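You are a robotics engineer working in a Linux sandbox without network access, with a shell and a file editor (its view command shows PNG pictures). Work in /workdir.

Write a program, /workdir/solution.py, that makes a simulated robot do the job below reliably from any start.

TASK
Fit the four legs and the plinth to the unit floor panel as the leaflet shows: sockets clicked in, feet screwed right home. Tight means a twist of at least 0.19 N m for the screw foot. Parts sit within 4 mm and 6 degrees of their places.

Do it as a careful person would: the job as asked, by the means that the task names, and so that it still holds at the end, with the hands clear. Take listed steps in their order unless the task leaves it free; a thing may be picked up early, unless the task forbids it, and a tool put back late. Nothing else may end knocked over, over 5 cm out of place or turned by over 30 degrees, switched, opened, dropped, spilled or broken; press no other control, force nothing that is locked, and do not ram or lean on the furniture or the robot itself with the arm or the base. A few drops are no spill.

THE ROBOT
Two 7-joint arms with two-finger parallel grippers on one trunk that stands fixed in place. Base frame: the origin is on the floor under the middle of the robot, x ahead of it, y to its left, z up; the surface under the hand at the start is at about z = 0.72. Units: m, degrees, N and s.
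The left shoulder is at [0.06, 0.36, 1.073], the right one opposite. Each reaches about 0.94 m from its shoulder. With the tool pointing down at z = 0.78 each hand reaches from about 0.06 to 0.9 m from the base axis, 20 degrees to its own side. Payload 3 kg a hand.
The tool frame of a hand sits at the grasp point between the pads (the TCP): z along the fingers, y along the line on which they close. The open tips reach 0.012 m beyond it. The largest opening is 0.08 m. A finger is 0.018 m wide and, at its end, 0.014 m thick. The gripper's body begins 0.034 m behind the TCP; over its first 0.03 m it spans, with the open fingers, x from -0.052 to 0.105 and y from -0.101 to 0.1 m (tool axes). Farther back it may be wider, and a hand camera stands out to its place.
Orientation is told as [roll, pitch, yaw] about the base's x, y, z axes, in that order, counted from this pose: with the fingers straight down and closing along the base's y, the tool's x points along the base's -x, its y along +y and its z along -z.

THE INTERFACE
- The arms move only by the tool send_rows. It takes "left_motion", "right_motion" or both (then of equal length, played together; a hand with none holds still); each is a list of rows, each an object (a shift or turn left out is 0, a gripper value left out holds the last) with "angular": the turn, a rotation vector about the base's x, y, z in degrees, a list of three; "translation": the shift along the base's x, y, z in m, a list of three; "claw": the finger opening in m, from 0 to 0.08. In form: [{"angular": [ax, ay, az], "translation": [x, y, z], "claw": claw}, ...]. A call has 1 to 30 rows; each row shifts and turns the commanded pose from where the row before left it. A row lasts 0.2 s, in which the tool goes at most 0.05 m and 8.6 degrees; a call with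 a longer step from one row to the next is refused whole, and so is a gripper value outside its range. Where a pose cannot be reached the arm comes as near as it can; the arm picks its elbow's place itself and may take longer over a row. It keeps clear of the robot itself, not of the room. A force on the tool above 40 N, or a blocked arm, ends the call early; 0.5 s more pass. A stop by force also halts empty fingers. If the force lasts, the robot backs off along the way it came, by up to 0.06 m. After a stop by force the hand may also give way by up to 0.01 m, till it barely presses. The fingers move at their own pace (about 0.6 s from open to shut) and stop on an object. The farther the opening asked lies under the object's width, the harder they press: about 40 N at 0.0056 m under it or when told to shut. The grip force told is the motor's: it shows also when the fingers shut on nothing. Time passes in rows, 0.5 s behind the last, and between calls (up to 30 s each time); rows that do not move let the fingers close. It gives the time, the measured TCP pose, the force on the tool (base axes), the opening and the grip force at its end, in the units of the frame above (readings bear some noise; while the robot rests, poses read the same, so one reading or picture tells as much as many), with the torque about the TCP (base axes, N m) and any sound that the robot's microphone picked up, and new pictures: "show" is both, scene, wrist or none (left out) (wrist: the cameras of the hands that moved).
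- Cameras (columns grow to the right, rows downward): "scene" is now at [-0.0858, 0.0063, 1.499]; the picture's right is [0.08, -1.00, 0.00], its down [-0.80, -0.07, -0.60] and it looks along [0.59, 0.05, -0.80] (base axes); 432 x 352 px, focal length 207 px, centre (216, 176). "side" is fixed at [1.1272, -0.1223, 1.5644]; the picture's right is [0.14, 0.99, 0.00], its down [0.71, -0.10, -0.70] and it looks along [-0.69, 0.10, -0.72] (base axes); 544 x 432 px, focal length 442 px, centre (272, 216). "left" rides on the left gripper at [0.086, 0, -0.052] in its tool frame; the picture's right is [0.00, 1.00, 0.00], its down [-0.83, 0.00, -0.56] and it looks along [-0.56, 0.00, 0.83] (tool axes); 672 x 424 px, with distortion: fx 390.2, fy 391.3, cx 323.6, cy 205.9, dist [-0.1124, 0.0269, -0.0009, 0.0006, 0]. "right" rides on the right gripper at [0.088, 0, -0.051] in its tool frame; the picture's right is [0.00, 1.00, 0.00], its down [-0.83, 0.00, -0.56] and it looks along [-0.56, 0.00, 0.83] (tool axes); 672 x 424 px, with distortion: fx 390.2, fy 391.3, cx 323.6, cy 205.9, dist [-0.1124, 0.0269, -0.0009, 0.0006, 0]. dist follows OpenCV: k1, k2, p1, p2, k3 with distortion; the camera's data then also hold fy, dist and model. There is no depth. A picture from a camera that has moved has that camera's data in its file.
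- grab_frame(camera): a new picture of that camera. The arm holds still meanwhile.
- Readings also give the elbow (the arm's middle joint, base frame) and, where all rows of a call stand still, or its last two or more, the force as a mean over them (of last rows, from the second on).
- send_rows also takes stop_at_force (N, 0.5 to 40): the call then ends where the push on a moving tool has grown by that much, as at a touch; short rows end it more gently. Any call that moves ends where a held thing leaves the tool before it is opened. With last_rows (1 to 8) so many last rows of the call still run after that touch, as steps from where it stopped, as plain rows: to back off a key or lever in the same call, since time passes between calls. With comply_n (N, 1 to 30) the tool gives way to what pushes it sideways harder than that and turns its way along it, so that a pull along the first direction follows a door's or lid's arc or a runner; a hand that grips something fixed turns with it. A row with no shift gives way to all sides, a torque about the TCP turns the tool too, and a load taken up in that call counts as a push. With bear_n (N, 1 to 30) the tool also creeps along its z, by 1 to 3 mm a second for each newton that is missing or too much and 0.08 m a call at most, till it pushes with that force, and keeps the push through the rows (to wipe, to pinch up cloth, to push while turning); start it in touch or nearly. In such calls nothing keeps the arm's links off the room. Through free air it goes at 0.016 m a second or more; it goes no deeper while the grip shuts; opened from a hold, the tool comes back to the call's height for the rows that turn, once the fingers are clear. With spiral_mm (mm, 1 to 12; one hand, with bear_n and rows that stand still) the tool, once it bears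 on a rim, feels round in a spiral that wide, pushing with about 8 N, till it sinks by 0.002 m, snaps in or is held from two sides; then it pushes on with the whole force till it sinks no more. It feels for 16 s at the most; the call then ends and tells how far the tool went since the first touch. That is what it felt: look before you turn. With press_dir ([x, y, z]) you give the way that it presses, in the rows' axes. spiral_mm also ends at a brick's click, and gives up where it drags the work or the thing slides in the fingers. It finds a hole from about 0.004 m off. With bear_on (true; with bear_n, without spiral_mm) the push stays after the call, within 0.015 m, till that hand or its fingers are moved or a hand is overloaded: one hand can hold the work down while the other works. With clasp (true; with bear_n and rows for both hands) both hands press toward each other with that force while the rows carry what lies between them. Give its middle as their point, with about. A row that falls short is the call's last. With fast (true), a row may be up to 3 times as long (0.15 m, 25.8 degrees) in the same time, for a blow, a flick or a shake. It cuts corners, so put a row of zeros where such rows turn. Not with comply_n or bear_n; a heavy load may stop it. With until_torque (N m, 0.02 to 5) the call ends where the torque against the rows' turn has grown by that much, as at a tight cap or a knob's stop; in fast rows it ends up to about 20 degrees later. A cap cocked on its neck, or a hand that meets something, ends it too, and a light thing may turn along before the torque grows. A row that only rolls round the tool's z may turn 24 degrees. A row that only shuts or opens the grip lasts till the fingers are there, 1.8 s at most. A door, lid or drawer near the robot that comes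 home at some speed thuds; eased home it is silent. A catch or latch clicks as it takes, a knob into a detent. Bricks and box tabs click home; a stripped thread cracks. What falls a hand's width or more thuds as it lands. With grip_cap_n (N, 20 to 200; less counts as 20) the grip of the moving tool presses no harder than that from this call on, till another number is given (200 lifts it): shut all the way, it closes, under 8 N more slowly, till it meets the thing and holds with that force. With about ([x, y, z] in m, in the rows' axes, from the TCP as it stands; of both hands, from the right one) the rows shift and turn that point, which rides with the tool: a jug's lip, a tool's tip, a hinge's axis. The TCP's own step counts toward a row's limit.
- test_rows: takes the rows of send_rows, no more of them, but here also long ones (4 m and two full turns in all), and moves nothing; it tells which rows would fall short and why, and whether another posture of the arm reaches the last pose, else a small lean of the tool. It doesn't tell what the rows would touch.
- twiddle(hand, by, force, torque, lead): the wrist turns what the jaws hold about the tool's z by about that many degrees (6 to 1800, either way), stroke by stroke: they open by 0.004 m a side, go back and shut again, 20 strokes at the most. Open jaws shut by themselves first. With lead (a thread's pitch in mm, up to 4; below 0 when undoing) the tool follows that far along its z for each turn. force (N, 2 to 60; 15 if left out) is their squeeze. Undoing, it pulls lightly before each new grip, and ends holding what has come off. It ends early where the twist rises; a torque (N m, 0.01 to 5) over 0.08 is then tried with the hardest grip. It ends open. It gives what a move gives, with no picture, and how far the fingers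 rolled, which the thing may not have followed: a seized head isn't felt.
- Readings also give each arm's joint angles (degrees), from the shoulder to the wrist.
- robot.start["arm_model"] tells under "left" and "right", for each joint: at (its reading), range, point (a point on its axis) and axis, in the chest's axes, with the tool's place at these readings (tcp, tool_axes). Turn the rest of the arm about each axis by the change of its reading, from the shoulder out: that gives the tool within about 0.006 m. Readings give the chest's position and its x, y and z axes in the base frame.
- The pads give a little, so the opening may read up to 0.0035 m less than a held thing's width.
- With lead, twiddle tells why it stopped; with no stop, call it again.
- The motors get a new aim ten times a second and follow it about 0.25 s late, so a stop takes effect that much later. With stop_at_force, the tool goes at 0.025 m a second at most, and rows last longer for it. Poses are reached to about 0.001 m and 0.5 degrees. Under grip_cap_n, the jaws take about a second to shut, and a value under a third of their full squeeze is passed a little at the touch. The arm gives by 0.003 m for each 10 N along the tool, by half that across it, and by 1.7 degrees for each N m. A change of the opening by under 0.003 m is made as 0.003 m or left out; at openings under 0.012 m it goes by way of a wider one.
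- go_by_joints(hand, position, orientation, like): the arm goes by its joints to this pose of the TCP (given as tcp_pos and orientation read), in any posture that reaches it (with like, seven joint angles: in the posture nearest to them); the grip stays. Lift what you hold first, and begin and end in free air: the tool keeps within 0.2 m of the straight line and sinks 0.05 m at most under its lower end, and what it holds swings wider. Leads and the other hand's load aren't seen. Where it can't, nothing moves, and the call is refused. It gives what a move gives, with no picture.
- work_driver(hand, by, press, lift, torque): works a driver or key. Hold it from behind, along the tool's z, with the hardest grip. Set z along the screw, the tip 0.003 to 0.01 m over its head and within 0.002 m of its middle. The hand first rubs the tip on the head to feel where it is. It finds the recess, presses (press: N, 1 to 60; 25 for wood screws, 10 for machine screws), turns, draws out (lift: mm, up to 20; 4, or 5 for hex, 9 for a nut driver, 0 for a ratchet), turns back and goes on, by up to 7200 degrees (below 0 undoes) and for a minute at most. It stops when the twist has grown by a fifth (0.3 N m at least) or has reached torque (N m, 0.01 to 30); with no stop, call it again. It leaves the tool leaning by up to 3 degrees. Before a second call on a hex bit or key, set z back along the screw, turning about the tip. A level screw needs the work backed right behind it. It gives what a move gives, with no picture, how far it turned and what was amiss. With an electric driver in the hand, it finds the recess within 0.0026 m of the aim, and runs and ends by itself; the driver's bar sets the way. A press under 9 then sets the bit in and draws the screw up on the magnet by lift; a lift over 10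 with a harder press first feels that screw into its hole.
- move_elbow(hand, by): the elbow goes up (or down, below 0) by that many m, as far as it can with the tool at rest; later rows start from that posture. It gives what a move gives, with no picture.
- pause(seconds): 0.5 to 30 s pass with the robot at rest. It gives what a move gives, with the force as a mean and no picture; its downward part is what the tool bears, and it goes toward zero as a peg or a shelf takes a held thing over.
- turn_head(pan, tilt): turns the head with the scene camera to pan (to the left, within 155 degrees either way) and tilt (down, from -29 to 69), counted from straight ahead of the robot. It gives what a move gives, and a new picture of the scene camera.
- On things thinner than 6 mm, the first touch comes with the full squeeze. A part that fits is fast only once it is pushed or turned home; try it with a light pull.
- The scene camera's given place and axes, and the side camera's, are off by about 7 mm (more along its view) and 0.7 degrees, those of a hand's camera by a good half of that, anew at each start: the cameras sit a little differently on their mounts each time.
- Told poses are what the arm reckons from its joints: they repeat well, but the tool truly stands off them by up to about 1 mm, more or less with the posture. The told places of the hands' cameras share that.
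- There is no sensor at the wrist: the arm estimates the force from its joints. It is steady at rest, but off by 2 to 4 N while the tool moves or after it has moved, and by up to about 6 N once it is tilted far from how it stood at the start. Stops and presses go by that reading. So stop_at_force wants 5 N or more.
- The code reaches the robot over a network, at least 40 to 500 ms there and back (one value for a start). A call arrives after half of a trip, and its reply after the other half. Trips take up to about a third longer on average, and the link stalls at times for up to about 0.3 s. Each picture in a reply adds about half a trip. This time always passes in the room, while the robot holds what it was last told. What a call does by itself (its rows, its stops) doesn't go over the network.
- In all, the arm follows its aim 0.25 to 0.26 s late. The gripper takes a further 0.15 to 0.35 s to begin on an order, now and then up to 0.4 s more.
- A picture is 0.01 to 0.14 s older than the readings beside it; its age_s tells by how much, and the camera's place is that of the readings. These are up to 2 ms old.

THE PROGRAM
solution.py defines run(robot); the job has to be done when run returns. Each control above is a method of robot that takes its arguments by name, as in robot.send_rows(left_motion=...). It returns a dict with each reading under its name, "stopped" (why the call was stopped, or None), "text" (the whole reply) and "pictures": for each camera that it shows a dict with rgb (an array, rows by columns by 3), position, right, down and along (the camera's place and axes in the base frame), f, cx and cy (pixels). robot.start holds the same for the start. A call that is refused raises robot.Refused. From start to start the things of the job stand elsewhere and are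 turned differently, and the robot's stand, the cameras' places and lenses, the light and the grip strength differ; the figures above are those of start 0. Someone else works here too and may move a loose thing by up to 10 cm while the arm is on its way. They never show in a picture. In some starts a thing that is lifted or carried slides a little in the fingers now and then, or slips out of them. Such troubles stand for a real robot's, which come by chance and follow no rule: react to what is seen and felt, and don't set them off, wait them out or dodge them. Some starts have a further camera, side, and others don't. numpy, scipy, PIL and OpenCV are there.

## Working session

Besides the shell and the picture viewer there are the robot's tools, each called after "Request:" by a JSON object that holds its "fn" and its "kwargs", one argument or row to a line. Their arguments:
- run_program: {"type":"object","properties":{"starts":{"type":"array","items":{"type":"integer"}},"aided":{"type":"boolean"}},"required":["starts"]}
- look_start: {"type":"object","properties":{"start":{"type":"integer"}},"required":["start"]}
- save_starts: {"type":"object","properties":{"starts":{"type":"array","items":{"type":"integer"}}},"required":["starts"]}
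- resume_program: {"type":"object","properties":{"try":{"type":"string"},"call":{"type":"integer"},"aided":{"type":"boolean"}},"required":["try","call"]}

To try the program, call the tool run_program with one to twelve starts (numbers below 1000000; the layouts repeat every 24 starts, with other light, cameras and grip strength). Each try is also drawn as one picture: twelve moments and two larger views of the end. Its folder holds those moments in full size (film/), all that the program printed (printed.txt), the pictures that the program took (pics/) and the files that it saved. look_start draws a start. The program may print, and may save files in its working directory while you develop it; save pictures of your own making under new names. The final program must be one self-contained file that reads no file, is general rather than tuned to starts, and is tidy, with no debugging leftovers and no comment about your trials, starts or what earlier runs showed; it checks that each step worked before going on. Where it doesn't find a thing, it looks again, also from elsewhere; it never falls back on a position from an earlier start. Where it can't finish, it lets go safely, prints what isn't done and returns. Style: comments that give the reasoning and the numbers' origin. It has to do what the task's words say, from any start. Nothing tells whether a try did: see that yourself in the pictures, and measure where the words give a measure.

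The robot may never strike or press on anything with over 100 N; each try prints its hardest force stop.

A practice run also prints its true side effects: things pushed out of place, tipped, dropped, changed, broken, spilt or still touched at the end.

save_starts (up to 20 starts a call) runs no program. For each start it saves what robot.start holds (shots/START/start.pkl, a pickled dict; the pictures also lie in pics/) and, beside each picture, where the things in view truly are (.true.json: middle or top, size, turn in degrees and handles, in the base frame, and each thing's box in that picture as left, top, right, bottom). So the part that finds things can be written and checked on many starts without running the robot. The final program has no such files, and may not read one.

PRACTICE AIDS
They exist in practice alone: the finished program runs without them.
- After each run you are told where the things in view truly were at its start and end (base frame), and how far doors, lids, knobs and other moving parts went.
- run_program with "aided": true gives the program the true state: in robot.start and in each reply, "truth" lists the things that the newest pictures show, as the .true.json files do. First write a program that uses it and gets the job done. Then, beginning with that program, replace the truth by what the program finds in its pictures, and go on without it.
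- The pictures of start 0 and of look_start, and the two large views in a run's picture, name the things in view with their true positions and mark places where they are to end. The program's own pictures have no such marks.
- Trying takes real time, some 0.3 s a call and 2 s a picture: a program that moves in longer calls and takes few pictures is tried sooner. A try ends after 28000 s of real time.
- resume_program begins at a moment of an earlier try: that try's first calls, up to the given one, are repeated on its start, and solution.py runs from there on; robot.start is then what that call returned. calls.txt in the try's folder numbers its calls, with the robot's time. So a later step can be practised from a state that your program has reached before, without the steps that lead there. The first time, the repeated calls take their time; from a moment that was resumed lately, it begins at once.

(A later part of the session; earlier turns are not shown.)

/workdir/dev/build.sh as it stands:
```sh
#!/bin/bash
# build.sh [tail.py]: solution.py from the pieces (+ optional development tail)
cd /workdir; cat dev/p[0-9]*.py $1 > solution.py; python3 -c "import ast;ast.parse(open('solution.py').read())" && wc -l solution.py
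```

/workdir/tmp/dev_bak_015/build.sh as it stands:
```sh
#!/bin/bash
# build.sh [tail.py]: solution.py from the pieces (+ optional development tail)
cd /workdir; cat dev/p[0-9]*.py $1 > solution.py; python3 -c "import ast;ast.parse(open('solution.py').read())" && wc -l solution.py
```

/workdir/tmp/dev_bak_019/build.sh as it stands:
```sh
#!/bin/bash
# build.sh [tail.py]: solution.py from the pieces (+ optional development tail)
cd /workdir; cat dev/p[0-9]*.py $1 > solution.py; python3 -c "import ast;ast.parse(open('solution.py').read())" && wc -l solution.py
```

```bash
cd /workdir; cat dev/p7_plan.py dev/p8a_lookout.py
```

```text
# ------------------------------------------------------------------ grips

Grip = collections.namedtuple("Grip", "pose width cost")    # the tool's pose in the part's frame
Reach = collections.namedtuple("Reach", "cost opening behind above")    # the last two are postures
Plan = collections.namedtuple("Plan", "cost arm part grip source target take put fitting")  # take, put: Reach

STAND_OFF = 70 * MM     # from this far behind a grip, the part is in the middle of the hand camera's picture
LIFT = 50 * MM          # clears the deepest rack, the feet's (28 mm)
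ROOMY = 2.5 * MM        # covers the errors of a part's measured pose and of the arm
# How far above its place a part first meets what takes it: peg length, collar depth, the tube above
# the collar, stem length, and the height of a clip's tab.
ENTRY = {"socket": 12 * MM, "tube": 24 * MM, "clip": 88 * MM, "foot": 28 * MM, "plinth": 19 * MM}
# From this high a part is measured in the hand: 28 mm above its entry; a tube 60 mm more, so that its
# black end shows against the white panel instead of the black socket.
HOVER = {kind: entry + (88 if kind == "tube" else 28) * MM for kind, entry in ENTRY.items()}


def grip_choices(kind):
    """Rows of (turn about the part's z, lean about the closing line, x and z of the TCP, width, cost); mm."""
    all_round = range(0, 360, 15)
    for lean in range(-165, 181, 15):
        cos, sin = np.abs([np.cos(np.radians(lean)), np.sin(np.radians(lean))])
        corner = 12 * cos + 9 * sin     # how far the fingertips reach beyond the TCP, along the part's z
        if kind == "socket":
            # By the collar, just clear of the flange; across its short way only beside the ribs.
            yield from ((about, lean, 0, 19.5 + corner, 39.8, 0) for about in (90, 270))
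            yield from ((about, lean, x, 19.5 + corner, 39.8, 2) for about in (0, 180) for x in (-17, -13, 13, 17))
            if abs(lean) > 90:
                yield from ((about, lean, 0, 14.6, 55.4, 3) for about in (0, 180))     # upside down: by the flange
        elif kind == "tube":
            yield from ((about, lean, 0, 88, 27, 0) for about in all_round if abs(lean) <= 75)
            # A lying tube is taken wherever there is room.
            yield from ((about, lean + half, 0, z, 27.6 if z < 45 else 27, 0.5) for about in all_round[::6]
                        for z in (14, 32, 56, 74, 96) for half in (0, 7.5) if 30 <= abs(lean) <= 135)
            yield from ((about, lean, 0, z, 27, 1) for about in all_round if about % 90
                        for z in (62, 100) if 45 <= abs(lean) <= 120)
        elif kind == "clip" and abs(lean) <= 90:
            # Far enough out for the palm (19 mm thick, 34 mm behind the TCP) to pass beside the tube.
            out = max(0, 18 + 19 * cos - 34 * sin) * np.sign(lean) * (abs(lean) >= 30)
            yield from ((about, lean, out, 3.5 + corner, 37.6, 0) for about in (0, 180))
            yield from ((about, lean, 0, 3.5 + corner, 56.5, 1) for about in (90, 270))
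        elif kind == "foot":
            by_disc = abs(lean) <= 90
            yield from ((about, lean, 0, 46, 55, 0) if by_disc else (about, lean, 0, 26 - corner, 17.8, 1)
                        for about in all_round)
        elif kind == "plinth" and abs(lean) <= 45:
            yield from ((about, lean, 0, 114, 16, 0) for about in (0, 180))


@functools.cache
def grips(kind):
    """All ways to hold a kind of part in which only the pads touch it."""
    part, found = Body(SHAPES[kind], np.eye(4)), []
    # Holding a part nearer the fingertips costs more; it is for where there is no room for a full grip.
    for (about, lean, x, z, width, cost), back in itertools.product(grip_choices(kind), (0, 4, 8)):
        pose = turn(Z, about) @ at((x * MM, 0, z * MM), tool_axes(pitch=lean)) @ shift(z=-back * MM)
        if kind == "clip" and width > 50:
            pose = shift(x=9.5 * MM) @ pose     # midway between the ring's back and the tab
        if kind == "foot" and back:
            continue
        if fingers(pose, (width + 4) * MM).clearance(part) > MM and Body(HAND, pose).clearance(part) > 2 * MM:
            found += [Grip(side @ pose, width * MM, cost + back / 4)
                      for side in (SYMMETRIES[kind] if kind == "clip" else [np.eye(4)])]
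    return found


@functools.cache
def grip_table(kind):
    """The grips' poses, costs, and the corners of the hand's body, counterweight and camera in the part's frame."""
    poses = np.array([grip.pose for grip in grips(kind)])
    corners = np.vstack([solid.corners for solid in HAND.solids[:3]])
    return poses, np.array([grip.cost for grip in grips(kind)]), np.array([carry(pose, corners) for pose in poses])


def lying(kind, tilt):
    """The part tilted about its x, with its lowest point at z = 0 and its middle over the origin."""
    shape, pose = SHAPES[kind], turn(X, tilt)
    return shift(*-carry(pose, shape.centre)[:2], -carry(pose, shape.corners)[:, 2].min()) @ pose


# Tilts at which a part can be set down, each with the tilt at which it then comes to rest: a socket
# on its pegs and the flange's edge or on its side, a foot on its stem or on stem and rim.
RESTS = {"socket": [(24, 24), (50, 24), (105, 105)], "tube": [(0, 0), (90, 90)], "clip": [(0, 0), (180, 180)],
         "foot": [(0, 0), (64, 64), (90, 64), (180, 180)], "plinth": [(0, 0)]}
STATIONS = [shift(x * MM, y * MM) for x in (0, -70, 70) for y in (15, -50, 80)]     # between the legs


def strain(arm, kind, poses):
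    """Quick lower bounds on the cost of holding a part: a row for each of its poses, a column for each grip.

    They are low for a hand that points down, and infinite out of reach.
    """
    grip_poses, costs, corners = grip_table(kind)
    poses = np.array(poses)
    tools = poses[:, None] @ grip_poses
    tilt = np.degrees(np.arccos(np.clip(-tools[..., 2, 2], -1, 1)))
    roll = np.degrees(np.arcsin(np.clip(np.abs(tools[..., 2, 1]), 0, 1)))
    # The last joint lies 0.21 m behind the TCP and gets 0.81 m from the shoulder at the most.
    span = np.linalg.norm(tools[..., :3, 3] - 0.21 * tools[..., :3, 2] - arm.kinematics.shoulder, axis=-1)
    # Hardly anywhere is there room for the hand to hang much lower than the part.
    height = (corners @ poses[:, 2, :3].T).min(1) - (SHAPES[kind].corners @ poses[:, 2, :3].T).min(0)
    cost = costs / 2 + (tilt / 35) ** 2 + (roll / 25) ** 2 + np.maximum(0, (span - 0.72) / 0.07) ** 2
    return np.where((tilt < 68) & (roll < 45) & (span < 0.81) & (height.T > -15 * MM), cost, np.inf)


def alike(kind, pose):
    return [pose @ same for same in SYMMETRIES[kind]]


def is_vacant(scene, part, pose):
    return all(Body(part.shape, pose).clearance(other) >= 25 * MM for other in scene.parts if other is not part)


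class Planner:
    """Finds the easiest hand and grip to take a part from where it lies to a target, in the scene as it is.

    The hand stays margin clear of other things as it takes a part or sets it down, and ROOMY as it fits it.
    """

    def __init__(self, scene, margin=ROOMY):
        self.scene, self.margin = scene, margin
        self.reaches = {}

    def reach(self, arm, part, pose, width, rise, margin=ROOMY):
        """How the hand comes to a tool pose and leaves it, along its fingers and straight up; None if it cannot."""
        key = arm, part, np.round(pose, 4).tobytes(), width, rise, margin
        if key not in self.reaches:
            self.reaches[key] = self._reach(arm, part, pose, width, rise, margin)
        return self.reaches[key]

    @staticmethod
    def _reach(arm, part, pose, width, rise, margin):
        joints, others = arm.posture(pose), arm.scene.bodies([part])
        if joints is None:
            return None
        for opening in (min(width + spare * MM, 0.08) for spare in (22, 10)):
            room = arm.clearance(pose, joints, opening, others)
            if room > margin:
                break
        else:
            return None
        postures = []
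        for end in (pose @ shift(z=-STAND_OFF), shift(z=rise) @ pose):
            postures.append(arm.posture(end, joints))
            if postures[-1] is None or np.abs(postures[-1] - joints).max() > 45:
                return None
            for share in (0.25, 0.5, 1):
                between = pose + share * (end - pose)
                room = min(room, arm.clearance(between, joints + share * (postures[-1] - joints), opening, others))
        if room <= margin:
            return None
        cost = awkwardness(joints, arm.kinematics) + 2 * max(0, 1 - room / (14 * MM)) + (opening < width + 15 * MM)
        return Reach(cost, opening, *postures)

    def transfer(self, sources, target, fitting, effort=400):
        """The cheapest plan that takes one of the sources, which are (part, pose), to the target."""
        kind = sources[0][0].kind
        rise, margin = (HOVER[kind], ROOMY) if fitting else (LIFT, self.margin)
        offers, targets = [], alike(kind, target)
        for arm, (part, source) in itertools.product(self.scene.arms, sources):
            bounds = strain(arm, kind, [source]) + strain(arm, kind, targets)
            offers += [(bounds[t, g], arm, part, source, targets[t], grips(kind)[g])
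                       for t, g in np.argwhere(np.isfinite(bounds))]
        best, tried = None, len(self.reaches)
        for bound, arm, part, source, target, grip in sorted(offers, key=lambda offer: offer[0]):
            # Once there is a plan, a better one is worth only a little more searching.
            if len(self.reaches) > tried + (effort / 3 if best else effort) or best and bound > best.cost - 0.3:
                break
            take = self.reach(arm, part, source @ grip.pose, grip.width, LIFT, self.margin)
            if take and fingers(source @ grip.pose, take.opening).clearance(part) < MM:
                continue
            put = take and self.reach(arm, part, target @ grip.pose, grip.width, rise, margin)
            if put:
                cost = bound + take.cost + put.cost + np.sum(((put.above - take.above) / 200) ** 2)
                if best is None or cost < best.cost:
                    best = Plan(cost, arm, part, grip, source, target, take, put, fitting)
        return best

    def by_the_panel(self, sources, place):
        """A plan that sets a part down on the panel, so that it can be fitted from there or at least lies better."""
        kind, arms = sources[0][0].kind, self.scene.arms
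        takes = [[strain(arm, kind, [source])[0] for arm in arms] for _, source in sources]
        fits = [strain(arm, kind, alike(kind, place)).min(0) for arm in arms]
        offers = []
        for station, yaw, (tilt, rest) in itertools.product(STATIONS, range(0, 360, 30), RESTS[kind]):
            down, settled = (self.scene.bench @ station @ turn(Z, yaw) @ lying(kind, a) for a in (tilt, rest))
            puts = [strain(arm, kind, alike(kind, down)).min(0) for arm in arms]
            onward = np.min(np.add(fits, [strain(arm, kind, [settled])[0] for arm in arms]))
            for (part, source), take in zip(sources, takes):
                cost = np.min(np.add(take, puts)) + (tilt != rest) + 10 * np.linalg.norm(station[:3, 3])
                # Even if it cannot be fitted from there, it helps to right a part or to get it into the open.
                righted = angle(source[:3, 2], Z) - rest
                helps = righted > 30 or np.linalg.norm((source - self.scene.bench)[:2, 3]) > 0.14
                if np.isfinite(cost) and (np.isfinite(onward) or helps):
                    offers.append((cost + min(onward, 50 - righted / 10), part, source, down, settled, helps))
        plans, fallback = [], None
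        for _, part, source, down, settled, helps in sorted(offers, key=lambda offer: offer[0])[:200]:
            if not is_vacant(self.scene, part, down):
                continue
            first = self.transfer([(part, source)], down, False, effort=80)
            second = first and self.transfer([(part, settled)], place, True, effort=80)
            if second:
                plans.append(first._replace(cost=first.cost + second.cost))
            elif helps:
                fallback = fallback or first
            if len(plans) == 6:
                break
        return min(plans, key=lambda plan: plan.cost, default=fallback)


def squared_up(part):
    """The part's pose; a round foot is turned about itself so that its y is level and grips can be too."""
    if part.kind != "foot":
        return part.pose
    return part.pose @ turn(Z, np.degrees(np.arctan2(part.pose[2, 1], part.pose[2, 0])))


def swivelled(part, degrees):
    """The pose into which closing fingers turn a part that they meet at a slant."""
    return twist(squared_up(part), np.radians([0, 0, 0, 0, 0, degrees]), part.shape.centre)


# ---------------------------------------------------------------- looking

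# A look is (x, y, distance, roll, pitch, yaw), with its target in the bench frame.  These are the left
# hand's; the right hand's are their mirror images.  The calibration needs the holes from many sides.
CALIBRATION = [(-0.02, 0.05, 0.33, 0, 25, 0), (-0.02, 0.13, 0.28, 0, -5, 0), (-0.02, 0, 0.3, 0, 15, 70),
               (-0.02, 0.13, 0.24, 0, 25, 100), (-0.02, 0, 0.3, 0, 15, -70), (-0.02, 0.12, 0.24, 20, 15, -20),
               (-0.02, -0.1, 0.26, -20, 10, 20)]
# The survey of one end of the board, as (x, pitch, yaw): parts hide behind each other, so it goes all round.
SURVEY = [(-0.07, 10, 75), (0.15, 10, 75), (0.2, 15, 0), (0, 34, 0), (-0.08, 5, 0), (-0.07, 10, -75),
          (0.15, 10, -75), (-0.05, 10, -150)]
ENDS = {"left": 0.385, "right": -0.325}     # y of the middles of the ends, where the parts are laid out


class Lookout:
    """Keeps the scene up to date by looking."""

    def __init__(self, robot, scene):
        self.robot, self.scene = robot, scene

    def make_way_for(self, arm):
        for other in self.scene.arms:
            if other is not arm:
                other.park()

    def get_bearings(self):
        """Finds the panel, calibrates both hand cameras on it, and finds the parts and the leaflet."""
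        scene = self.scene
        for arm in scene.arms:
            arm.park()
        for pan, tilt in ((8, 50), (-20, 45), (35, 45), (8, 30), (8, 68)):
            scene.bench = find_panel(View(self.robot.turn_head(pan=pan, tilt=tilt)["pictures"]["scene"]))
            if scene.bench is not None:
                break
        else:
            raise Setback("the panel is not to be seen")
        views = []
        for arm in scene.arms:
            scene.fixtures = [Body(JIG, scene.bench), Body(UNSEEN, scene.bench)]
            self.calibrate(arm)
            scene.bench = arm.bench
            views += self.sweep(arm, ENDS[arm.hand])
        scene.fixtures = [Body(JIG, scene.bench)]
        take_stock(scene, views)
        rating, leaflet = find_upright(scene, "leaflet", views, scene.bench @ shift(0.235, -0.03, TABLE))
        scene.fixtures.append(leaflet if rating > CONVINCING else Body(Shape(UNSEEN.solids[:1]), scene.bench))

    def calibrate(self, arm):
        self.make_way_for(arm)
        views = []
        for farther, swivel in ((0, 0), (0.04, 30), (0.08, -30)):
            views += [arm.look(carry(self.scene.bench, (x, y * arm.side, 0)), distance + farther, roll * arm.side,
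                               pitch, yaw * arm.side + swivel) for x, y, distance, roll, pitch, yaw in CALIBRATION]
            found = calibrate([view for view in views if view], self.scene.bench)
            if found:
                arm.mount, arm.bench = found
                return
        raise Setback(f"the {arm.hand} hand's camera does not make out the panel's holes")

    def sweep(self, arm, y, swivel=0):
        """Pictures of a strip across the bench."""
        self.make_way_for(arm)
        views = [arm.look(carry(self.scene.bench, (x, y, 0)), 0.36, 0, pitch, yaw * arm.side + swivel)
                 for x, pitch, yaw in SURVEY]
        return [view for view in views if view]

    def survey(self, kind, swivel):
        """Goes over the bench strip by strip, till all parts of a kind are accounted for."""
        left, right = self.scene.arms
        strips = [(left, 0.1), (left, ENDS["left"]), (right, -0.12), (right, ENDS["right"]), (right, -0.55)]
        views = []
        for arm, y in strips if kind in ("socket", "clip") else strips[::-1]:
            views += self.sweep(arm, y, swivel)
            take_stock(self.scene, views)
            if not self.scene.missing(kind):
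                return

    def look_round(self, point):
        """Looks from all sides at the things on the bench about or under a point."""
        point = np.r_[point[:2], min(point[2], self.scene.bench[2, 3] + 0.07)]
        arm = min(self.scene.arms, key=lambda arm: np.linalg.norm(point - arm.kinematics.shoulder))
        self.make_way_for(arm)
        views = [arm.look(point, 0.3, 0, pitch, yaw * arm.side)
                 for pitch, yaw in ((10, 80), (30, 0), (0, 0), (10, -70), (10, -140))]
        take_stock(self.scene, [view for view in views if view])
```

```bash
cd /workdir; cat dev/p8b_fitter.py dev/p9_job.py; cat dev/tail_dev.py
```

```text
# --------------------------------------------------------------- handling

CLOSE_UP = (10, 6, 4, 3, 2, 2)      # pixels to search for an edge; a pixel is 0.3 to 0.4 mm there
IN_HAND = (3 * MM, 0.5 * MM, 3 * MM, 2, 6, 3)       # the pads centre a part and leave it free to slide between them
ON_PANEL = (MM, MM, 0.4 * MM, 0.4, 0.4, 0.5)
# In the hand's shadow colours mislead, so close-ups go by edges alone.  A part bears out half of its edges
# or more, and chance about a quarter at the most.
IN_EVIDENCE = 0.37
# The fits have about a millimetre of play, so tries lie that far apart (mm).
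PECKS = np.vstack([[0, 0], circle(1.1, 0, sides=6)[:, :2], circle(2.2, 0, sides=10)[:, :2]])
PITCH = 3 * MM      # of the feet's thread
TIGHT = 0.5         # N m; 0.19 are asked for, and the arm's reckoning of a twist is good to about 0.2


def upright(pose):
    """The pose stood straight, if it leans by no more than a fit's error."""
    up = pose[:3, 2] * np.sign(pose[2, 2])
    return at(pose[:3, 3], turn(unit(np.cross(up, Z)), angle(up, Z)) @ pose) if angle(up, Z) < 2.5 else pose


def close_up(part, view, blockers):
    """Refines the part's pose by one picture from close by.  Returns the share of its edges that show."""
    return refine(part, [view], blockers, SNUG, reaches=CLOSE_UP)


def lies_at(part, pose, rise=0.0):
    """Whether a part is at a pose, or up to rise above it, with a margin inside the task's 4 mm and 6 degrees."""
    for same in alike(part.kind, pose):
        x, y, z = part.centre - carry(same, part.shape.centre)
        askew = angle(part.pose[:3, 2], same[:3, 2]) if part.kind == "foot" else gap(part.pose, same)[1]
        if np.hypot(x, y) < 3.5 * MM and -3 * MM < z < rise + 3 * MM and askew < 5:
            return True
    return False


class Fitter:
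    """The things that a hand does with a part."""

    def __init__(self, scene, lookout):
        self.scene, self.lookout = scene, lookout

    # -- taking

    def come_to(self, arm, part, approach, reach):
        """Brings the open fingers to a pose in the part's frame, after a last look at it from close by."""
        self.lookout.make_way_for(arm)
        arm.claw(reach.opening)
        arm.travel(part.pose @ approach @ shift(z=-STAND_OFF), reach.behind)
        seen = Part(part.kind, part.pose)
        share = close_up(seen, arm.picture(), self.scene.bodies([part]))
        moved = np.linalg.norm(seen.centre - part.centre) > 6 * MM or gap(seen.pose, part.pose)[1] > 10
        if share > IN_EVIDENCE and not moved:
            part.pose, part.doubts = upright(seen.pose), 0
            part.pose = shift(*(seen.centre - part.centre)) @ part.pose
        elif not part.doubts or share < IN_EVIDENCE - 0.13 * part.doubts:
            # The more often the looks from all round find it there after all, the more they are believed.
            part.doubts += 1
            raise Setback(f"the {part.kind} is not where it was")
        pose = part.pose @ approach
        if not arm.home_in(pose, pose[:3, 2], (45, 8, 0)):
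            raise Setback(f"something is in the way of the {part.kind}")

    def take(self, plan):
        arm, part = plan.arm, plan.part
        approach = inverse(part.pose) @ plan.source @ plan.grip.pose
        self.come_to(arm, part, approach, plan.take)
        arm.claw(0, grip_cap_n=200)
        if abs(arm.opening - plan.grip.width) > 4 * MM:
            raise Setback(f"the fingers missed the {part.kind}")
        # The pads square the part up and centre it, but leave it where it was along themselves.
        off = carry(inverse(arm.pose), (part.pose @ approach)[:3, 3]) * (1, 0, 1)
        arm.load, arm.hold = part, shift(*off) @ inverse(plan.grip.pose)
        arm.width, arm.clicked = arm.opening, False
        if not arm.feel(shift(z=LIFT) @ arm.pose, force=20):
            raise Setback(f"the {part.kind} is caught")

    def measure(self, arm, view):
        """Finds out how the load sits in the fingers.  Returns whether it was made out.

        Between the pads it may have slid down, or turned about the closing line.
        """
        load, fits = arm.load, []
        down = unit(-arm.pose[2, :3] * (1, 0, 1))
        # The camera looks down on the plinth's edge, which shows no turn; held over its middle, it hangs straight.
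        for slide, lean in itertools.product(range(0, 26, 5), [0] if load.kind == "plinth" else range(-16, 17, 8)):
            seen = Part(load.kind, arm.pose @ shift(*(slide * MM * down)) @ turn(Y, lean) @ arm.hold)
            share = refine(seen, [view], self.scene.bodies([load]), IN_HAND, arm.pose, CLOSE_UP)
            slid, turned_by = gap(arm.pose, seen.pose @ inverse(arm.hold))
            # Colour tells the outline from edges inside it; and a slide or turn has to be borne out clearly.
            merit = share + 0.6 * contrast(seen, seen.pose[None], [view], 1.5 * MM)[0]
            fits.append((merit - 0.1 * (slid > 3 * MM) - 0.15 * min(1, turned_by / 8), share, seen.pose))
        _, share, pose = max(fits, key=lambda fit: fit[0])
        if share > 0.25:
            arm.load.pose, arm.hold = pose, inverse(arm.pose) @ pose
        return share > 0.25

    # -- fitting

    def sight(self, arm, place):
        """Where the load's place is, by one picture that shows both: the camera's own errors then cancel."""
        kind, view = arm.load.kind, arm.picture()
        if not self.measure(arm, view):
            raise Setback(f"the {kind} is not made out in the hand")
        under = [part for part in self.scene.parts if part.place is not None and part.kind in ("socket", "tube")
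                 and np.linalg.norm((part.place - place)[:2, 3]) < MM]
        host = max(under, key=lambda part: part.place[2, 3], default=None)
        origin = host.place if host else np.eye(4)
        mark = Body(host.shape if host else PANEL, arm.bench @ origin)
        refine(mark, [view], [part for part in self.scene.parts if part is not host], ON_PANEL, reaches=CLOSE_UP[1:])
        # What counts is where the part has to enter.
        entry = carry(place, ENTRY[kind] * Z)
        return shift(*(carry(mark.pose @ inverse(origin), entry) - carry(arm.bench, entry))) @ arm.bench @ place

    def let_in(self, arm, target, pecks):
        """Lowers the load into its place; where it stands on a rim, feels round or tries a little to the side."""
        kind = arm.load.kind
        height = ENTRY[kind]
        # A third of the way from home, a part has long found its way; its height is uncertain by a few mm.
        entered = STANDS[kind] + np.clip((ENTRY[kind] - STANDS[kind]) / 3, 3 * MM, 6 * MM)

        def stands():
            return (arm.load.pose - target)[2, 3]

        for x, y in pecks:
            aim = shift(x * MM, y * MM) @ target @ inverse(arm.hold)
            if not (arm.feel(shift(z=height + 14 * MM) @ aim) and arm.home_in(shift(z=height) @ aim, -Z, (8, 3))):
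                if stands() > ENTRY[kind] + 12 * MM:
                    return False        # that is no rim
            arm.feel(shift(z=STANDS[kind] - 6 * MM) @ aim, CREEP, 7)
            if stands() > entered and kind in ("socket", "tube", "plinth"):
                arm.send([{}] * 8, bear_n=10, spiral_mm=4, press_dir=[0, 0, -1])
                arm.check_load()
            height = stands()
            if height < entered:
                return True
            arm.feel(shift(z=4 * MM) @ arm.pose)
        return False

    def install(self, plan, place):
        """Carries the load to its place and puts it in.  Returns where the place was seen to be."""
        arm, kind = plan.arm, plan.part.kind
        same = inverse(self.scene.bench @ place) @ plan.target      # which of the part's like turns was chosen
        hover = shift(z=HOVER[kind])
        arm.travel(hover @ plan.target @ plan.grip.pose, plan.put.above)
        for pecks in (PECKS[:1], PECKS[:1], PECKS[:7], PECKS[7:]):
            target = self.sight(arm, place) @ same
            for tool in (pose @ inverse(arm.hold) for pose in (hover @ target, target)):
                joints = arm.posture(tool, arm.joints)
                if joints is None or arm.clearance(tool, joints, arm.opening, self.scene.bodies([arm.load])) < 0:
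                    raise Setback(f"the {kind} sits askew in the hand")
            if gap(arm.load.pose, hover @ target)[1] > 4:
                arm.feel(hover @ target @ inverse(arm.hold))
                target = self.sight(arm, place) @ same
            if self.let_in(arm, target, pecks):
                return target
            arm.feel(hover @ target @ inverse(arm.hold))
        raise Setback(f"the {kind} does not go in")

    @staticmethod
    def click(arm):
        """Presses a socket home: with 30 N, and if that is not enough, up to the robot's own stop at 40 N."""
        arm.send([{}] * 10, bear_n=30, press_dir=[0, 0, -1])
        for _ in range(8):
            if arm.clicked or arm.send([{"translation": [0, 0, -MM]}])["stopped"]:
                break
        arm.send([{}] * 6, bear_n=3, press_dir=[0, 0, -1])
        if not arm.clicked:
            raise Setback("the socket did not click")

    def confirm(self, arm, part, target, rise=0.0):
        """Checks that the part just let go of is at its place: from where the hand is, or else from all round."""
        part.pose = shift(z=rise) @ target
        # From above, the plinth's ends are out of sight.
        if part.kind != "plinth" and close_up(part, arm.picture(), self.scene.bodies([part])) > IN_EVIDENCE:
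            if lies_at(part, target, rise):
                return
        self.lookout.look_round(part.centre)
        if part not in self.scene.parts or not lies_at(part, target, rise):
            raise Setback(f"the {part.kind} does not seem to be in its place")

    # -- letting go

    @staticmethod
    def let_go(arm, opening):
        """Opens the fingers and draws them back the way they came."""
        arm.load = None
        arm.claw(opening)
        if not arm.feel(arm.pose @ shift(z=-STAND_OFF)):
            raise Setback(f"the {arm.hand} hand is caught")

    def set_down(self, arm, target, reach):
        """Carries the load to a free spot on the panel and leaves it there."""
        part = arm.load
        arm.travel(shift(z=LIFT) @ target @ inverse(arm.hold), reach.above)
        self.measure(arm, arm.picture())
        lowest = carry(part.pose, part.shape.corners)[:, 2].min() - arm.bench[2, 3]
        if arm.feel(shift(z=5 * MM - lowest) @ arm.pose):
            arm.feel(shift(z=-10 * MM) @ arm.pose, CREEP, 6)
        self.let_go(arm, reach.opening)

    def put_away(self, arm):
        """Sets the load down on the panel in any way that the present grip allows."""
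        part, planner = arm.load, Planner(self.scene)
        # 0.18 m up, any part is clear of a finished leg.
        if not arm.feel(shift(z=max(0, arm.bench[2, 3] + 0.18 - part.centre[2])) @ arm.pose, force=20):
            raise Setback(f"the {part.kind} is stuck")
        spots = [self.scene.bench @ station @ turn(Z, yaw) @ lying(part.kind, tilt) @ same
                 for station in STATIONS for yaw in range(0, 360, 30) for tilt, _ in RESTS[part.kind]
                 for same in SYMMETRIES[part.kind]]
        for spot in sorted(spots, key=lambda spot: angle((spot @ inverse(arm.hold))[:3, 2], -Z) // 10)[:600]:
            reach = is_vacant(self.scene, part, spot) and planner.reach(arm, part, spot @ inverse(arm.hold),
                                                                        arm.width, LIFT, MM)
            if reach:
                self.set_down(arm, spot, reach)
                return
        raise Setback(f"there is nowhere to put the {part.kind}")

    def free(self, arm):
        """Empties a hand, and gets it clear of things."""
        if arm.load:
            arm.claw(0)
            arm.width = arm.opening
        if arm.load and arm.opening < 2 * MM:
            self.scene.forget(arm.load)
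            arm.load = None
        if arm.load:
            try:
                self.put_away(arm)
            except Setback:
                if arm.load and arm.opening > arm.width - 5 * MM:
                    # It is stuck or has nowhere to go: it is left on whatever lies below.
                    arm.feel(shift(z=-0.3) @ arm.pose, force=7)
                elif arm.load:
                    raise
        if arm.load or arm.room_at(arm.joints) < SPARE:
            self.let_go(arm, arm.opening + 12 * MM)

    # -- screwing

    def stroke_choices(self, foot):
        """Ways to turn a foot, as (degrees a stroke, arm, first grip, reach), the longest strokes first.

        With the fingers straight down, the last joint does all the turning.  Where that is out of reach,
        the hand leans toward its shoulder and swings round the leg, in shorter strokes.
        """
        planner, choices = Planner(self.scene), []
        for lean in (0, 12, 24, 36):
            for arm, pitch in itertools.product(self.scene.arms, {lean, -lean}):
                ring = [Grip(turn(Z, -about) @ at(46 * MM * Z, tool_axes(pitch=pitch)), 55 * MM, 0)
                        for about in range(0, 360, 15)]
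                tools = [foot.pose @ grip.pose for grip in ring]
                postures = [arm.posture(tool) for tool in tools]
                free = [q is not None and arm.clearance(tool, q, 0.07, self.scene.bodies([foot])) > 4 * MM
                        for tool, q in zip(tools, postures)]
                smooth = [free[k - 1] and free[k] and np.abs(postures[k - 1] - postures[k]).max() < 35
                          for k in range(24)]
                # Of the longest run of smooth steps, one is left spare at either end.
                length, k = max((sum(itertools.takewhile(bool, smooth[k:] + smooth[:k])), k) for k in range(24))
                reach = length > 4 and planner.reach(arm, foot, tools[k], ring[k].width, 0.0)
                if reach:
                    choices.append((min(15 * (length - 2), 270), arm, ring[k], reach))
            if any(choice[0] >= 120 for choice in choices):
                break
        return sorted(choices, key=lambda choice: (-choice[0], choice[3].cost))

    def screw(self, foot, target):
        """Turns a foot in, stroke by stroke, till it is tight."""
        foot.pose = squared_up(foot)
        choices = self.stroke_choices(foot)
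        if not choices:
            raise Setback("no hand can turn the foot")
        stroke, arm, grip, reach = choices[0]
        self.come_to(arm, foot, grip.pose, reach)
        row = {"angular": [0, 0, -15], "translation": [0, 0, -PITCH * 15 / 360]}
        back = {name: np.negative(step).tolist() for name, step in row.items()}
        start, count = arm.pose, stroke // 15
        while count > 2 and "fall short" in arm.robot.test_rows(**{f"{arm.hand}_motion": [row] * count})["text"]:
            count -= 1
        # The thread takes three turns; five are allowed for.
        for _ in range(1 + 1800 // (15 * count)):
            # A light grip is the torque limiter: at 20 N the pads slip at 0.4 to 0.9 N m.
            arm.claw(0, grip_cap_n=20)
            if abs(arm.opening - grip.width) > 4 * MM:
                raise Setback("the fingers missed the foot")
            stopped = arm.send([row] * count, fast=True, until_torque=0.45)["stopped"]
            twist_held = self.wind_up(arm) if stopped or arm.torque[2] > 0.35 else arm.torque[2]
            arm.claw(grip.width + 12 * MM)
            # What the open hand reads is the error of the reading.
            if twist_held - arm.torque[2] > TIGHT:
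                self.let_go(arm, reach.opening)
                self.confirm(arm, foot, target)
                return
            turned_by = -turn_between(start, arm.pose)[2] % 360
            rows = [back] * (round(turned_by / 15) % 24)
            if rows:
                arm.check(arm.send(rows, fast=True))
            arm.feel(start)
        raise Setback("the foot does not come tight")

    @staticmethod
    def wind_up(arm):
        """Turns on by single degrees, with the full grip, till the twist reads well over TIGHT.  Returns it."""
        arm.claw(0, grip_cap_n=200)
        for _ in range(25):
            arm.send([{"angular": [0, 0, -1]}])
            if arm.torque[2] > TIGHT + 0.25:
                break
        return arm.torque[2]


# ---------------------------------------------------------------- the job

class Job:
    def __init__(self, robot):
        self.scene = Scene()
        self.scene.arms = [Arm(robot, hand, self.scene) for hand in HANDS]
        self.lookout = Lookout(robot, self.scene)
        self.fitter = Fitter(self.scene, self.lookout)
        self.troubles = Setback, robot.Refused
        self.busy = None    # the part that has been gone for, but is not fitted yet

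    def choose(self, kind, place):
        """A plan for the next move toward filling a place; None if there is none."""
        scene = self.scene
        target = scene.bench @ place
        # A part that lies in the way comes first.
        astray = [part for part in scene.loose() if part.clearance(Body(SHAPES[kind], target)) < 10 * MM]
        parts = astray[:1] or scene.loose(kind)
        if not parts:
            return None
        # Where parts lie close together, the guarded approach has to make up for a lack of room.
        for margin, slants in ((ROOMY, (0,)), (0.5 * MM, (0,)), (ROOMY, (-25, -12, 12, 25)), (-MM, (0, -18, 18))):
            planner = Planner(scene, margin)
            sources = [(part, swivelled(part, slant)) for part in parts for slant in slants]
            if parts[0].kind == kind:
                plan = planner.transfer(sources, target, True) or planner.by_the_panel(sources, target)
            else:
                plan = planner.by_the_panel(sources, scene.bench @ PLACES[parts[0].kind][0])
            if plan:
                return plan
        return None

    def attempt(self, kind, place, number):
        """One try at getting a part to a place, or at least a step nearer."""
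        scene, fitter = self.scene, self.fitter
        target, rise = scene.bench @ place, STANDS[kind] if kind == "foot" else 0.0
        self.busy = part = next((part for part in scene.loose(kind) if lies_at(part, target, rise)), None)
        if not part:
            plan = self.choose(kind, place)
            if not plan:
                self.lookout.survey(kind, 25 * number)
                return
            self.busy = part = plan.part
            fitter.take(plan)
            if not plan.fitting:
                fitter.set_down(plan.arm, plan.target, plan.put)
                return
            target = fitter.install(plan, place)
            if kind == "socket":
                fitter.click(plan.arm)
            fitter.let_go(plan.arm, plan.put.opening)
            fitter.confirm(plan.arm, part, target, rise)
        if kind == "foot":
            fitter.screw(part, target)
        part.place, part.pose, self.busy = place, scene.bench @ place, None

    def regroup(self):
        """Frees the hands, and looks at what has become of the part that was in work."""
        for arm in self.scene.arms:
            self.fitter.free(arm)
        self.lookout.look_round(self.busy.centre)
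        if self.busy not in self.scene.parts and self.scene.missing(self.busy.kind):
            self.lookout.survey(self.busy.kind, 0)

    def fit(self, kind, place):
        for number in range(12):
            try:
                if self.busy:
                    self.regroup()
                self.attempt(kind, place, number)
            except self.troubles as trouble:
                print(f"Trying again: {trouble}.")
            if self.scene.fitted(place):
                return
        raise Setback(f"no {kind} could be fitted")

    def work(self):
        self.lookout.get_bearings()
        for kind, places in PLACES.items():
            # Tubes and feet lie at the front, so the rear legs get theirs first.
            for place in places[2:] + places[:2] if kind in ("tube", "foot") else places:
                self.fit(kind, place)

    def finish(self):
        """Lets go, takes the hands clear, and tells how far the job has got."""
        for arm, step in itertools.product(self.scene.arms, (self.fitter.free, Arm.park)):
            try:
                step(arm)
            except self.troubles as trouble:
                print(f"While clearing away: {trouble}.")
        left = {kind: sum(not self.scene.fitted(place) for place in places) for kind, places in PLACES.items()}
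        undone = ", ".join(f"{count} x {kind}" for kind, count in left.items() if count)
        print(f"Not fitted: {undone}." if undone else "All parts are fitted.")


def run(robot):
    job = Job(robot)
    try:
        job.work()
    except job.troubles as trouble:
        print(f"Stopping: {trouble}.")
    finally:
        job.finish()


# ======== development tail
import pickle,time,os,sys,traceback,json
np.set_printoptions(precision=1,suppress=True,linewidth=200)
CFG=json.load(open('/workdir/dev/cfg.json'))
class Spy:
    def __init__(s,robot,start,n=0):
        s.r=robot; s.Refused=robot.Refused; s.start=start; s.n=n; s.truth=[]; s.t=0; s.f=open('log.txt','w',buffering=1); s.t0=time.time(); s.pic=None
    def log(s,*a): print('%4d %4.0fs'%(s.n,s.t),*a,file=s.f)
    def __getattr__(s,k):
        def call(**kw):
            s.n+=1
            if time.time()-s.t0>CFG.get('limit',1e9): raise TimeoutError('dev limit')
            try: r=getattr(s.r,k)(**kw)
            except s.Refused as e: s.log('REFUSED',k,str(e)[:300]); raise
            s.t=r.get('t',s.t)
            if k=='grab_frame': s.truth=r.get('truth') or []; s.pic=r['pictures'][kw['camera']]
            h=[l for l in r['text'].split('\n') if 'heard' in l]
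            st=(r.get('stopped') or '').split('): ')[-1]
            if 'spiral_mm' in kw: s.log('    . spiral',[l[-40:] for l in r['text'].split('\n') if 'first touch' in l],st[:60],h or '')
            elif 'until_torque' in kw: s.log('    . stroke',len(kw.get('left_motion') or kw['right_motion']),st[:30],[(r[x+'_torque'][2],r[x+'_ft_force'][2]) for x in HANDS if x+'_motion' in kw],h or '')
            elif st and 'by as much as was asked' not in st or h: s.log('    .',k,st[:110],h or '')
            if k=='test_rows' and 'every row' not in r['text']: s.log('    . test',r['text'][:200])
            return r
        return call
def err(part):
    c=[t for t in SPY.truth if part.kind in t['name'].split() and not(part.kind=='plinth' and 'clip' in t['name'])]
    if not c: return ''
    t=min(c,key=lambda t:np.linalg.norm(np.array(t['centre'])-part.centre))
    return 'err%s tilt %.0f/%s'%((part.centre-t['centre'])*1000,angle(part.pose[:3,2],Z),t['tilt'])
def wrap(cls,name,after=None,before=None):
    f=getattr(cls,name)
    def g(*a,**k):
        if before: before(*a,**k)
        r=f(*a,**k)
        if after: after(r,*a,**k)
        return r
    setattr(cls,name,g)
def dump_view(tag,view,bodies,arm=None):
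    if CFG.get('views'):
        pickle.dump(dict(pic=SPY.pic,pose=view.pose,told=view.told,fingers=view.fingers.pose,opening=max(view.fingers.shape.solids[3].corners[:,1].min()*2,0),
            bodies=[(b.kind,b.pose) for b in bodies],others=[(b.kind,b.pose) for b in JOB.scene.parts],bench=JOB.scene.bench,truth=SPY.truth),open('v%04d_%s.pkl'%(SPY.n,tag),'wb'))
_close=close_up
def close_up(part,view,blockers):
    before=part.pose; r=_close(part,view,blockers); who=sys._getframe(1).f_code.co_name
    SPY.log('  ',who,part.kind,'q%.2f'%r,'moved',(part.centre-carry(before,part.shape.centre))*1000,turn_between(before,part.pose),err(part)); dump_view(who,view,[part,Part(part.kind,before)])
    return r
def state(job):
    sc=job.scene
    return dict(n=SPY.n,start={k:v for k,v in SPY.start.items()},bench=sc.bench,leaflet=sc.fixtures[1].pose,
        parts=[(p.kind,p.pose,None if p.place is None else [i for i,q in enumerate(PLACES[p.kind]) if q is p.place][0]) for p in sc.parts],arms=[(a.mount,a.bench) for a in sc.arms])
def before_fit(job,kind,place):
    i=[i for i,q in enumerate(PLACES[kind]) if q is place][0]
    SPY.log('== FIT',kind,i,'real %.0f'%(time.time()-SPY.t0)); pickle.dump(state(job),open('state_%s%d.pkl'%(kind,i),'wb'))
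    if CFG.get('stop')==kind: raise Setback('dev stop')
wrap(Job,'fit',before=before_fit)
def after_choose(r,job,kind,place):
    p=r; d=p and p.fitting
    SPY.log('  plan',*(['none'] if not p else [p.arm.hand,'direct' if d else 'VIA','from',carry(inverse(job.scene.bench),p.part.centre)*1000,'tilt %.0f'%angle(p.source[:3,2],Z),
        'tool %.0f/%.0f'%tuple(angle((q@p.grip.pose)[:3,2],-Z) for q in(p.source,p.target)),'c%.1f'%p.cost,'w%.0f'%(p.grip.width*1000)]))
wrap(Job,'choose',after_choose)
wrap(Fitter,'sight',lambda r,f,arm,place:SPY.log('   sight',(r-arm.bench@place)[:3,3]*1000,'hold',arm.hold[:3,3]*1000))
_measure=Fitter.measure
def measure(f,arm,view):
    before=arm.load.pose; r=_measure(f,arm,view); p=arm.load
    SPY.log('   measure',p.kind,r,'q%.2f'%refine(Part(p.kind,p.pose),[view],[],IN_HAND,arm.pose),'moved',(p.centre-carry(before,p.shape.centre))@arm.pose[:3,:3]*1000,turn_between(before,p.pose)@arm.pose[:3,:3],err(p)); dump_view('measure',view,[p,Part(p.kind,before)])
    return r
Fitter.measure=measure
wrap(Fitter,'take',lambda r,f,plan:SPY.log('   taken w%.1f'%(plan.arm.opening*1000)))
def after_feel(r,arm,pose,speed=GENTLE,force=10):
    if speed<0.01: SPY.log('   lowered',r,(arm.pose-pose)[:3,3]*1000,turn_between(pose,arm.pose))
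wrap(Arm,'feel',after_feel)
wrap(Arm,'home_in',lambda r,arm,pose,way,st:SPY.log('   homed',r,((arm.pose-pose)[:3,3]+st[-1]*MM*way)*1000,turn_between(pose,arm.pose)))
wrap(Fitter,'let_in',lambda r,f,arm,target,pecks:SPY.log('   let_in',arm.load.kind,r,len(pecks),(arm.load.pose-target)[:3,3]*1000,turn_between(target,arm.load.pose)))
_wind=Fitter.wind_up
def wind_up(arm):
    n=SPY.n; r=_wind(arm); SPY.log('   wind_up',SPY.n-n-1,r); return r
Fitter.wind_up=staticmethod(wind_up)
wrap(Arm,'claw',lambda r,arm,o,**k:abs(o-.067)<1e-6 and SPY.log('      open torque',arm.torque[2]))
wrap(Fitter,'stroke_choices',lambda r,f,foot:SPY.log('   strokes',[(c[0],c[1].hand,round(angle(c[2].pose[:3,2],-Z))) for c in r]))
for _n in('survey','look_round','get_bearings'):
    wrap(Lookout,_n,lambda r,l,*a,_n=_n:SPY.log('  ',_n,'missing',{k:l.scene.missing(k) for k in COUNTS if l.scene.missing(k)}))
_print=print
def print(*a,**k):
    if 'file' not in k: SPY.log('!!',*a)
    if 'file' in k or not CFG.get('quiet'): _print(*a,**k)
_run=run
def run(robot):
    global SPY,JOB
    st=None
    if 'arm_model' not in robot.start or CFG.get('resume'): st=pickle.load(open('/workdir/'+CFG['resume'],'rb'))
    SPY=Spy(robot,st['start'] if st else robot.start,st['n'] if st else 0)
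    def remember(r,job,_): 
        global JOB; JOB=job
    wrap(Job,'__init__',remember)
    if st:
        def restore(l):
            sc=l.scene; sc.bench=st['bench']; sc.fixtures=[Body(JIG,sc.bench),Part('leaflet',st['leaflet'])]
            for k,pose,i in st['parts']:
                p=Part(k,pose); p.place=None if i is None else PLACES[k][i]; sc.parts.append(p)
            for a,(m,b) in zip(sc.arms,st['arms']): a.mount,a.bench=m,b; a.note(robot.start)
        Lookout.get_bearings=restore
    try: _run(SPY)
    except Exception: SPY.log(traceback.format_exc()); _print(traceback.format_exc()[-120:])
    _print('fitted',sum(p.place is not None for p in JOB.scene.parts),'calls',SPY.n,'t',round(SPY.t),'real',round(time.time()-SPY.t0),'cpu',round(time.process_time()))
```

```bash
cd /workdir; dev/build.sh dev/tail_dev.py; cat tmp/sum.py; nproc
```

```text
2022 solution.py
import sys,re,glob
for d in sorted(sum((glob.glob(a) for a in sys.argv[1:]),[])):
    L=open(d+'/log.txt').read().split('\n'); o=[]; cur=None; notes=[]
    for l in L:
        m=re.search(r'== FIT (\w+) (\d)',l)
        if m: cur=[m[1][0]+m[2],0,0,'']; o.append(cur)
        elif cur:
            if ' lowered' in l: cur[1]+=1
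            if '. spiral' in l: cur[2]+=1
            if 'VIA' in l: cur[3]+='v'
            if 'survey' in l: cur[3]+='S'
        if '!!' in l or 'REFUSED' in l or 'Error' in l or 'thud' in l or 'above 40' in l or 'crack' in l or ('get_bearings' in l and '{}' not in l): notes.append('    '+(cur[0] if cur else '')+' '+re.sub(r'\s+',' ',l.replace('Trying again: ',''))[:130])
    print(d[5:],' '.join(c[0]+(':%d'%c[1] if c[1]!=1 else '')+('@'*c[2])+c[3] for c in o)); 
    if notes: print('\n'.join(notes[:14]))
2
```

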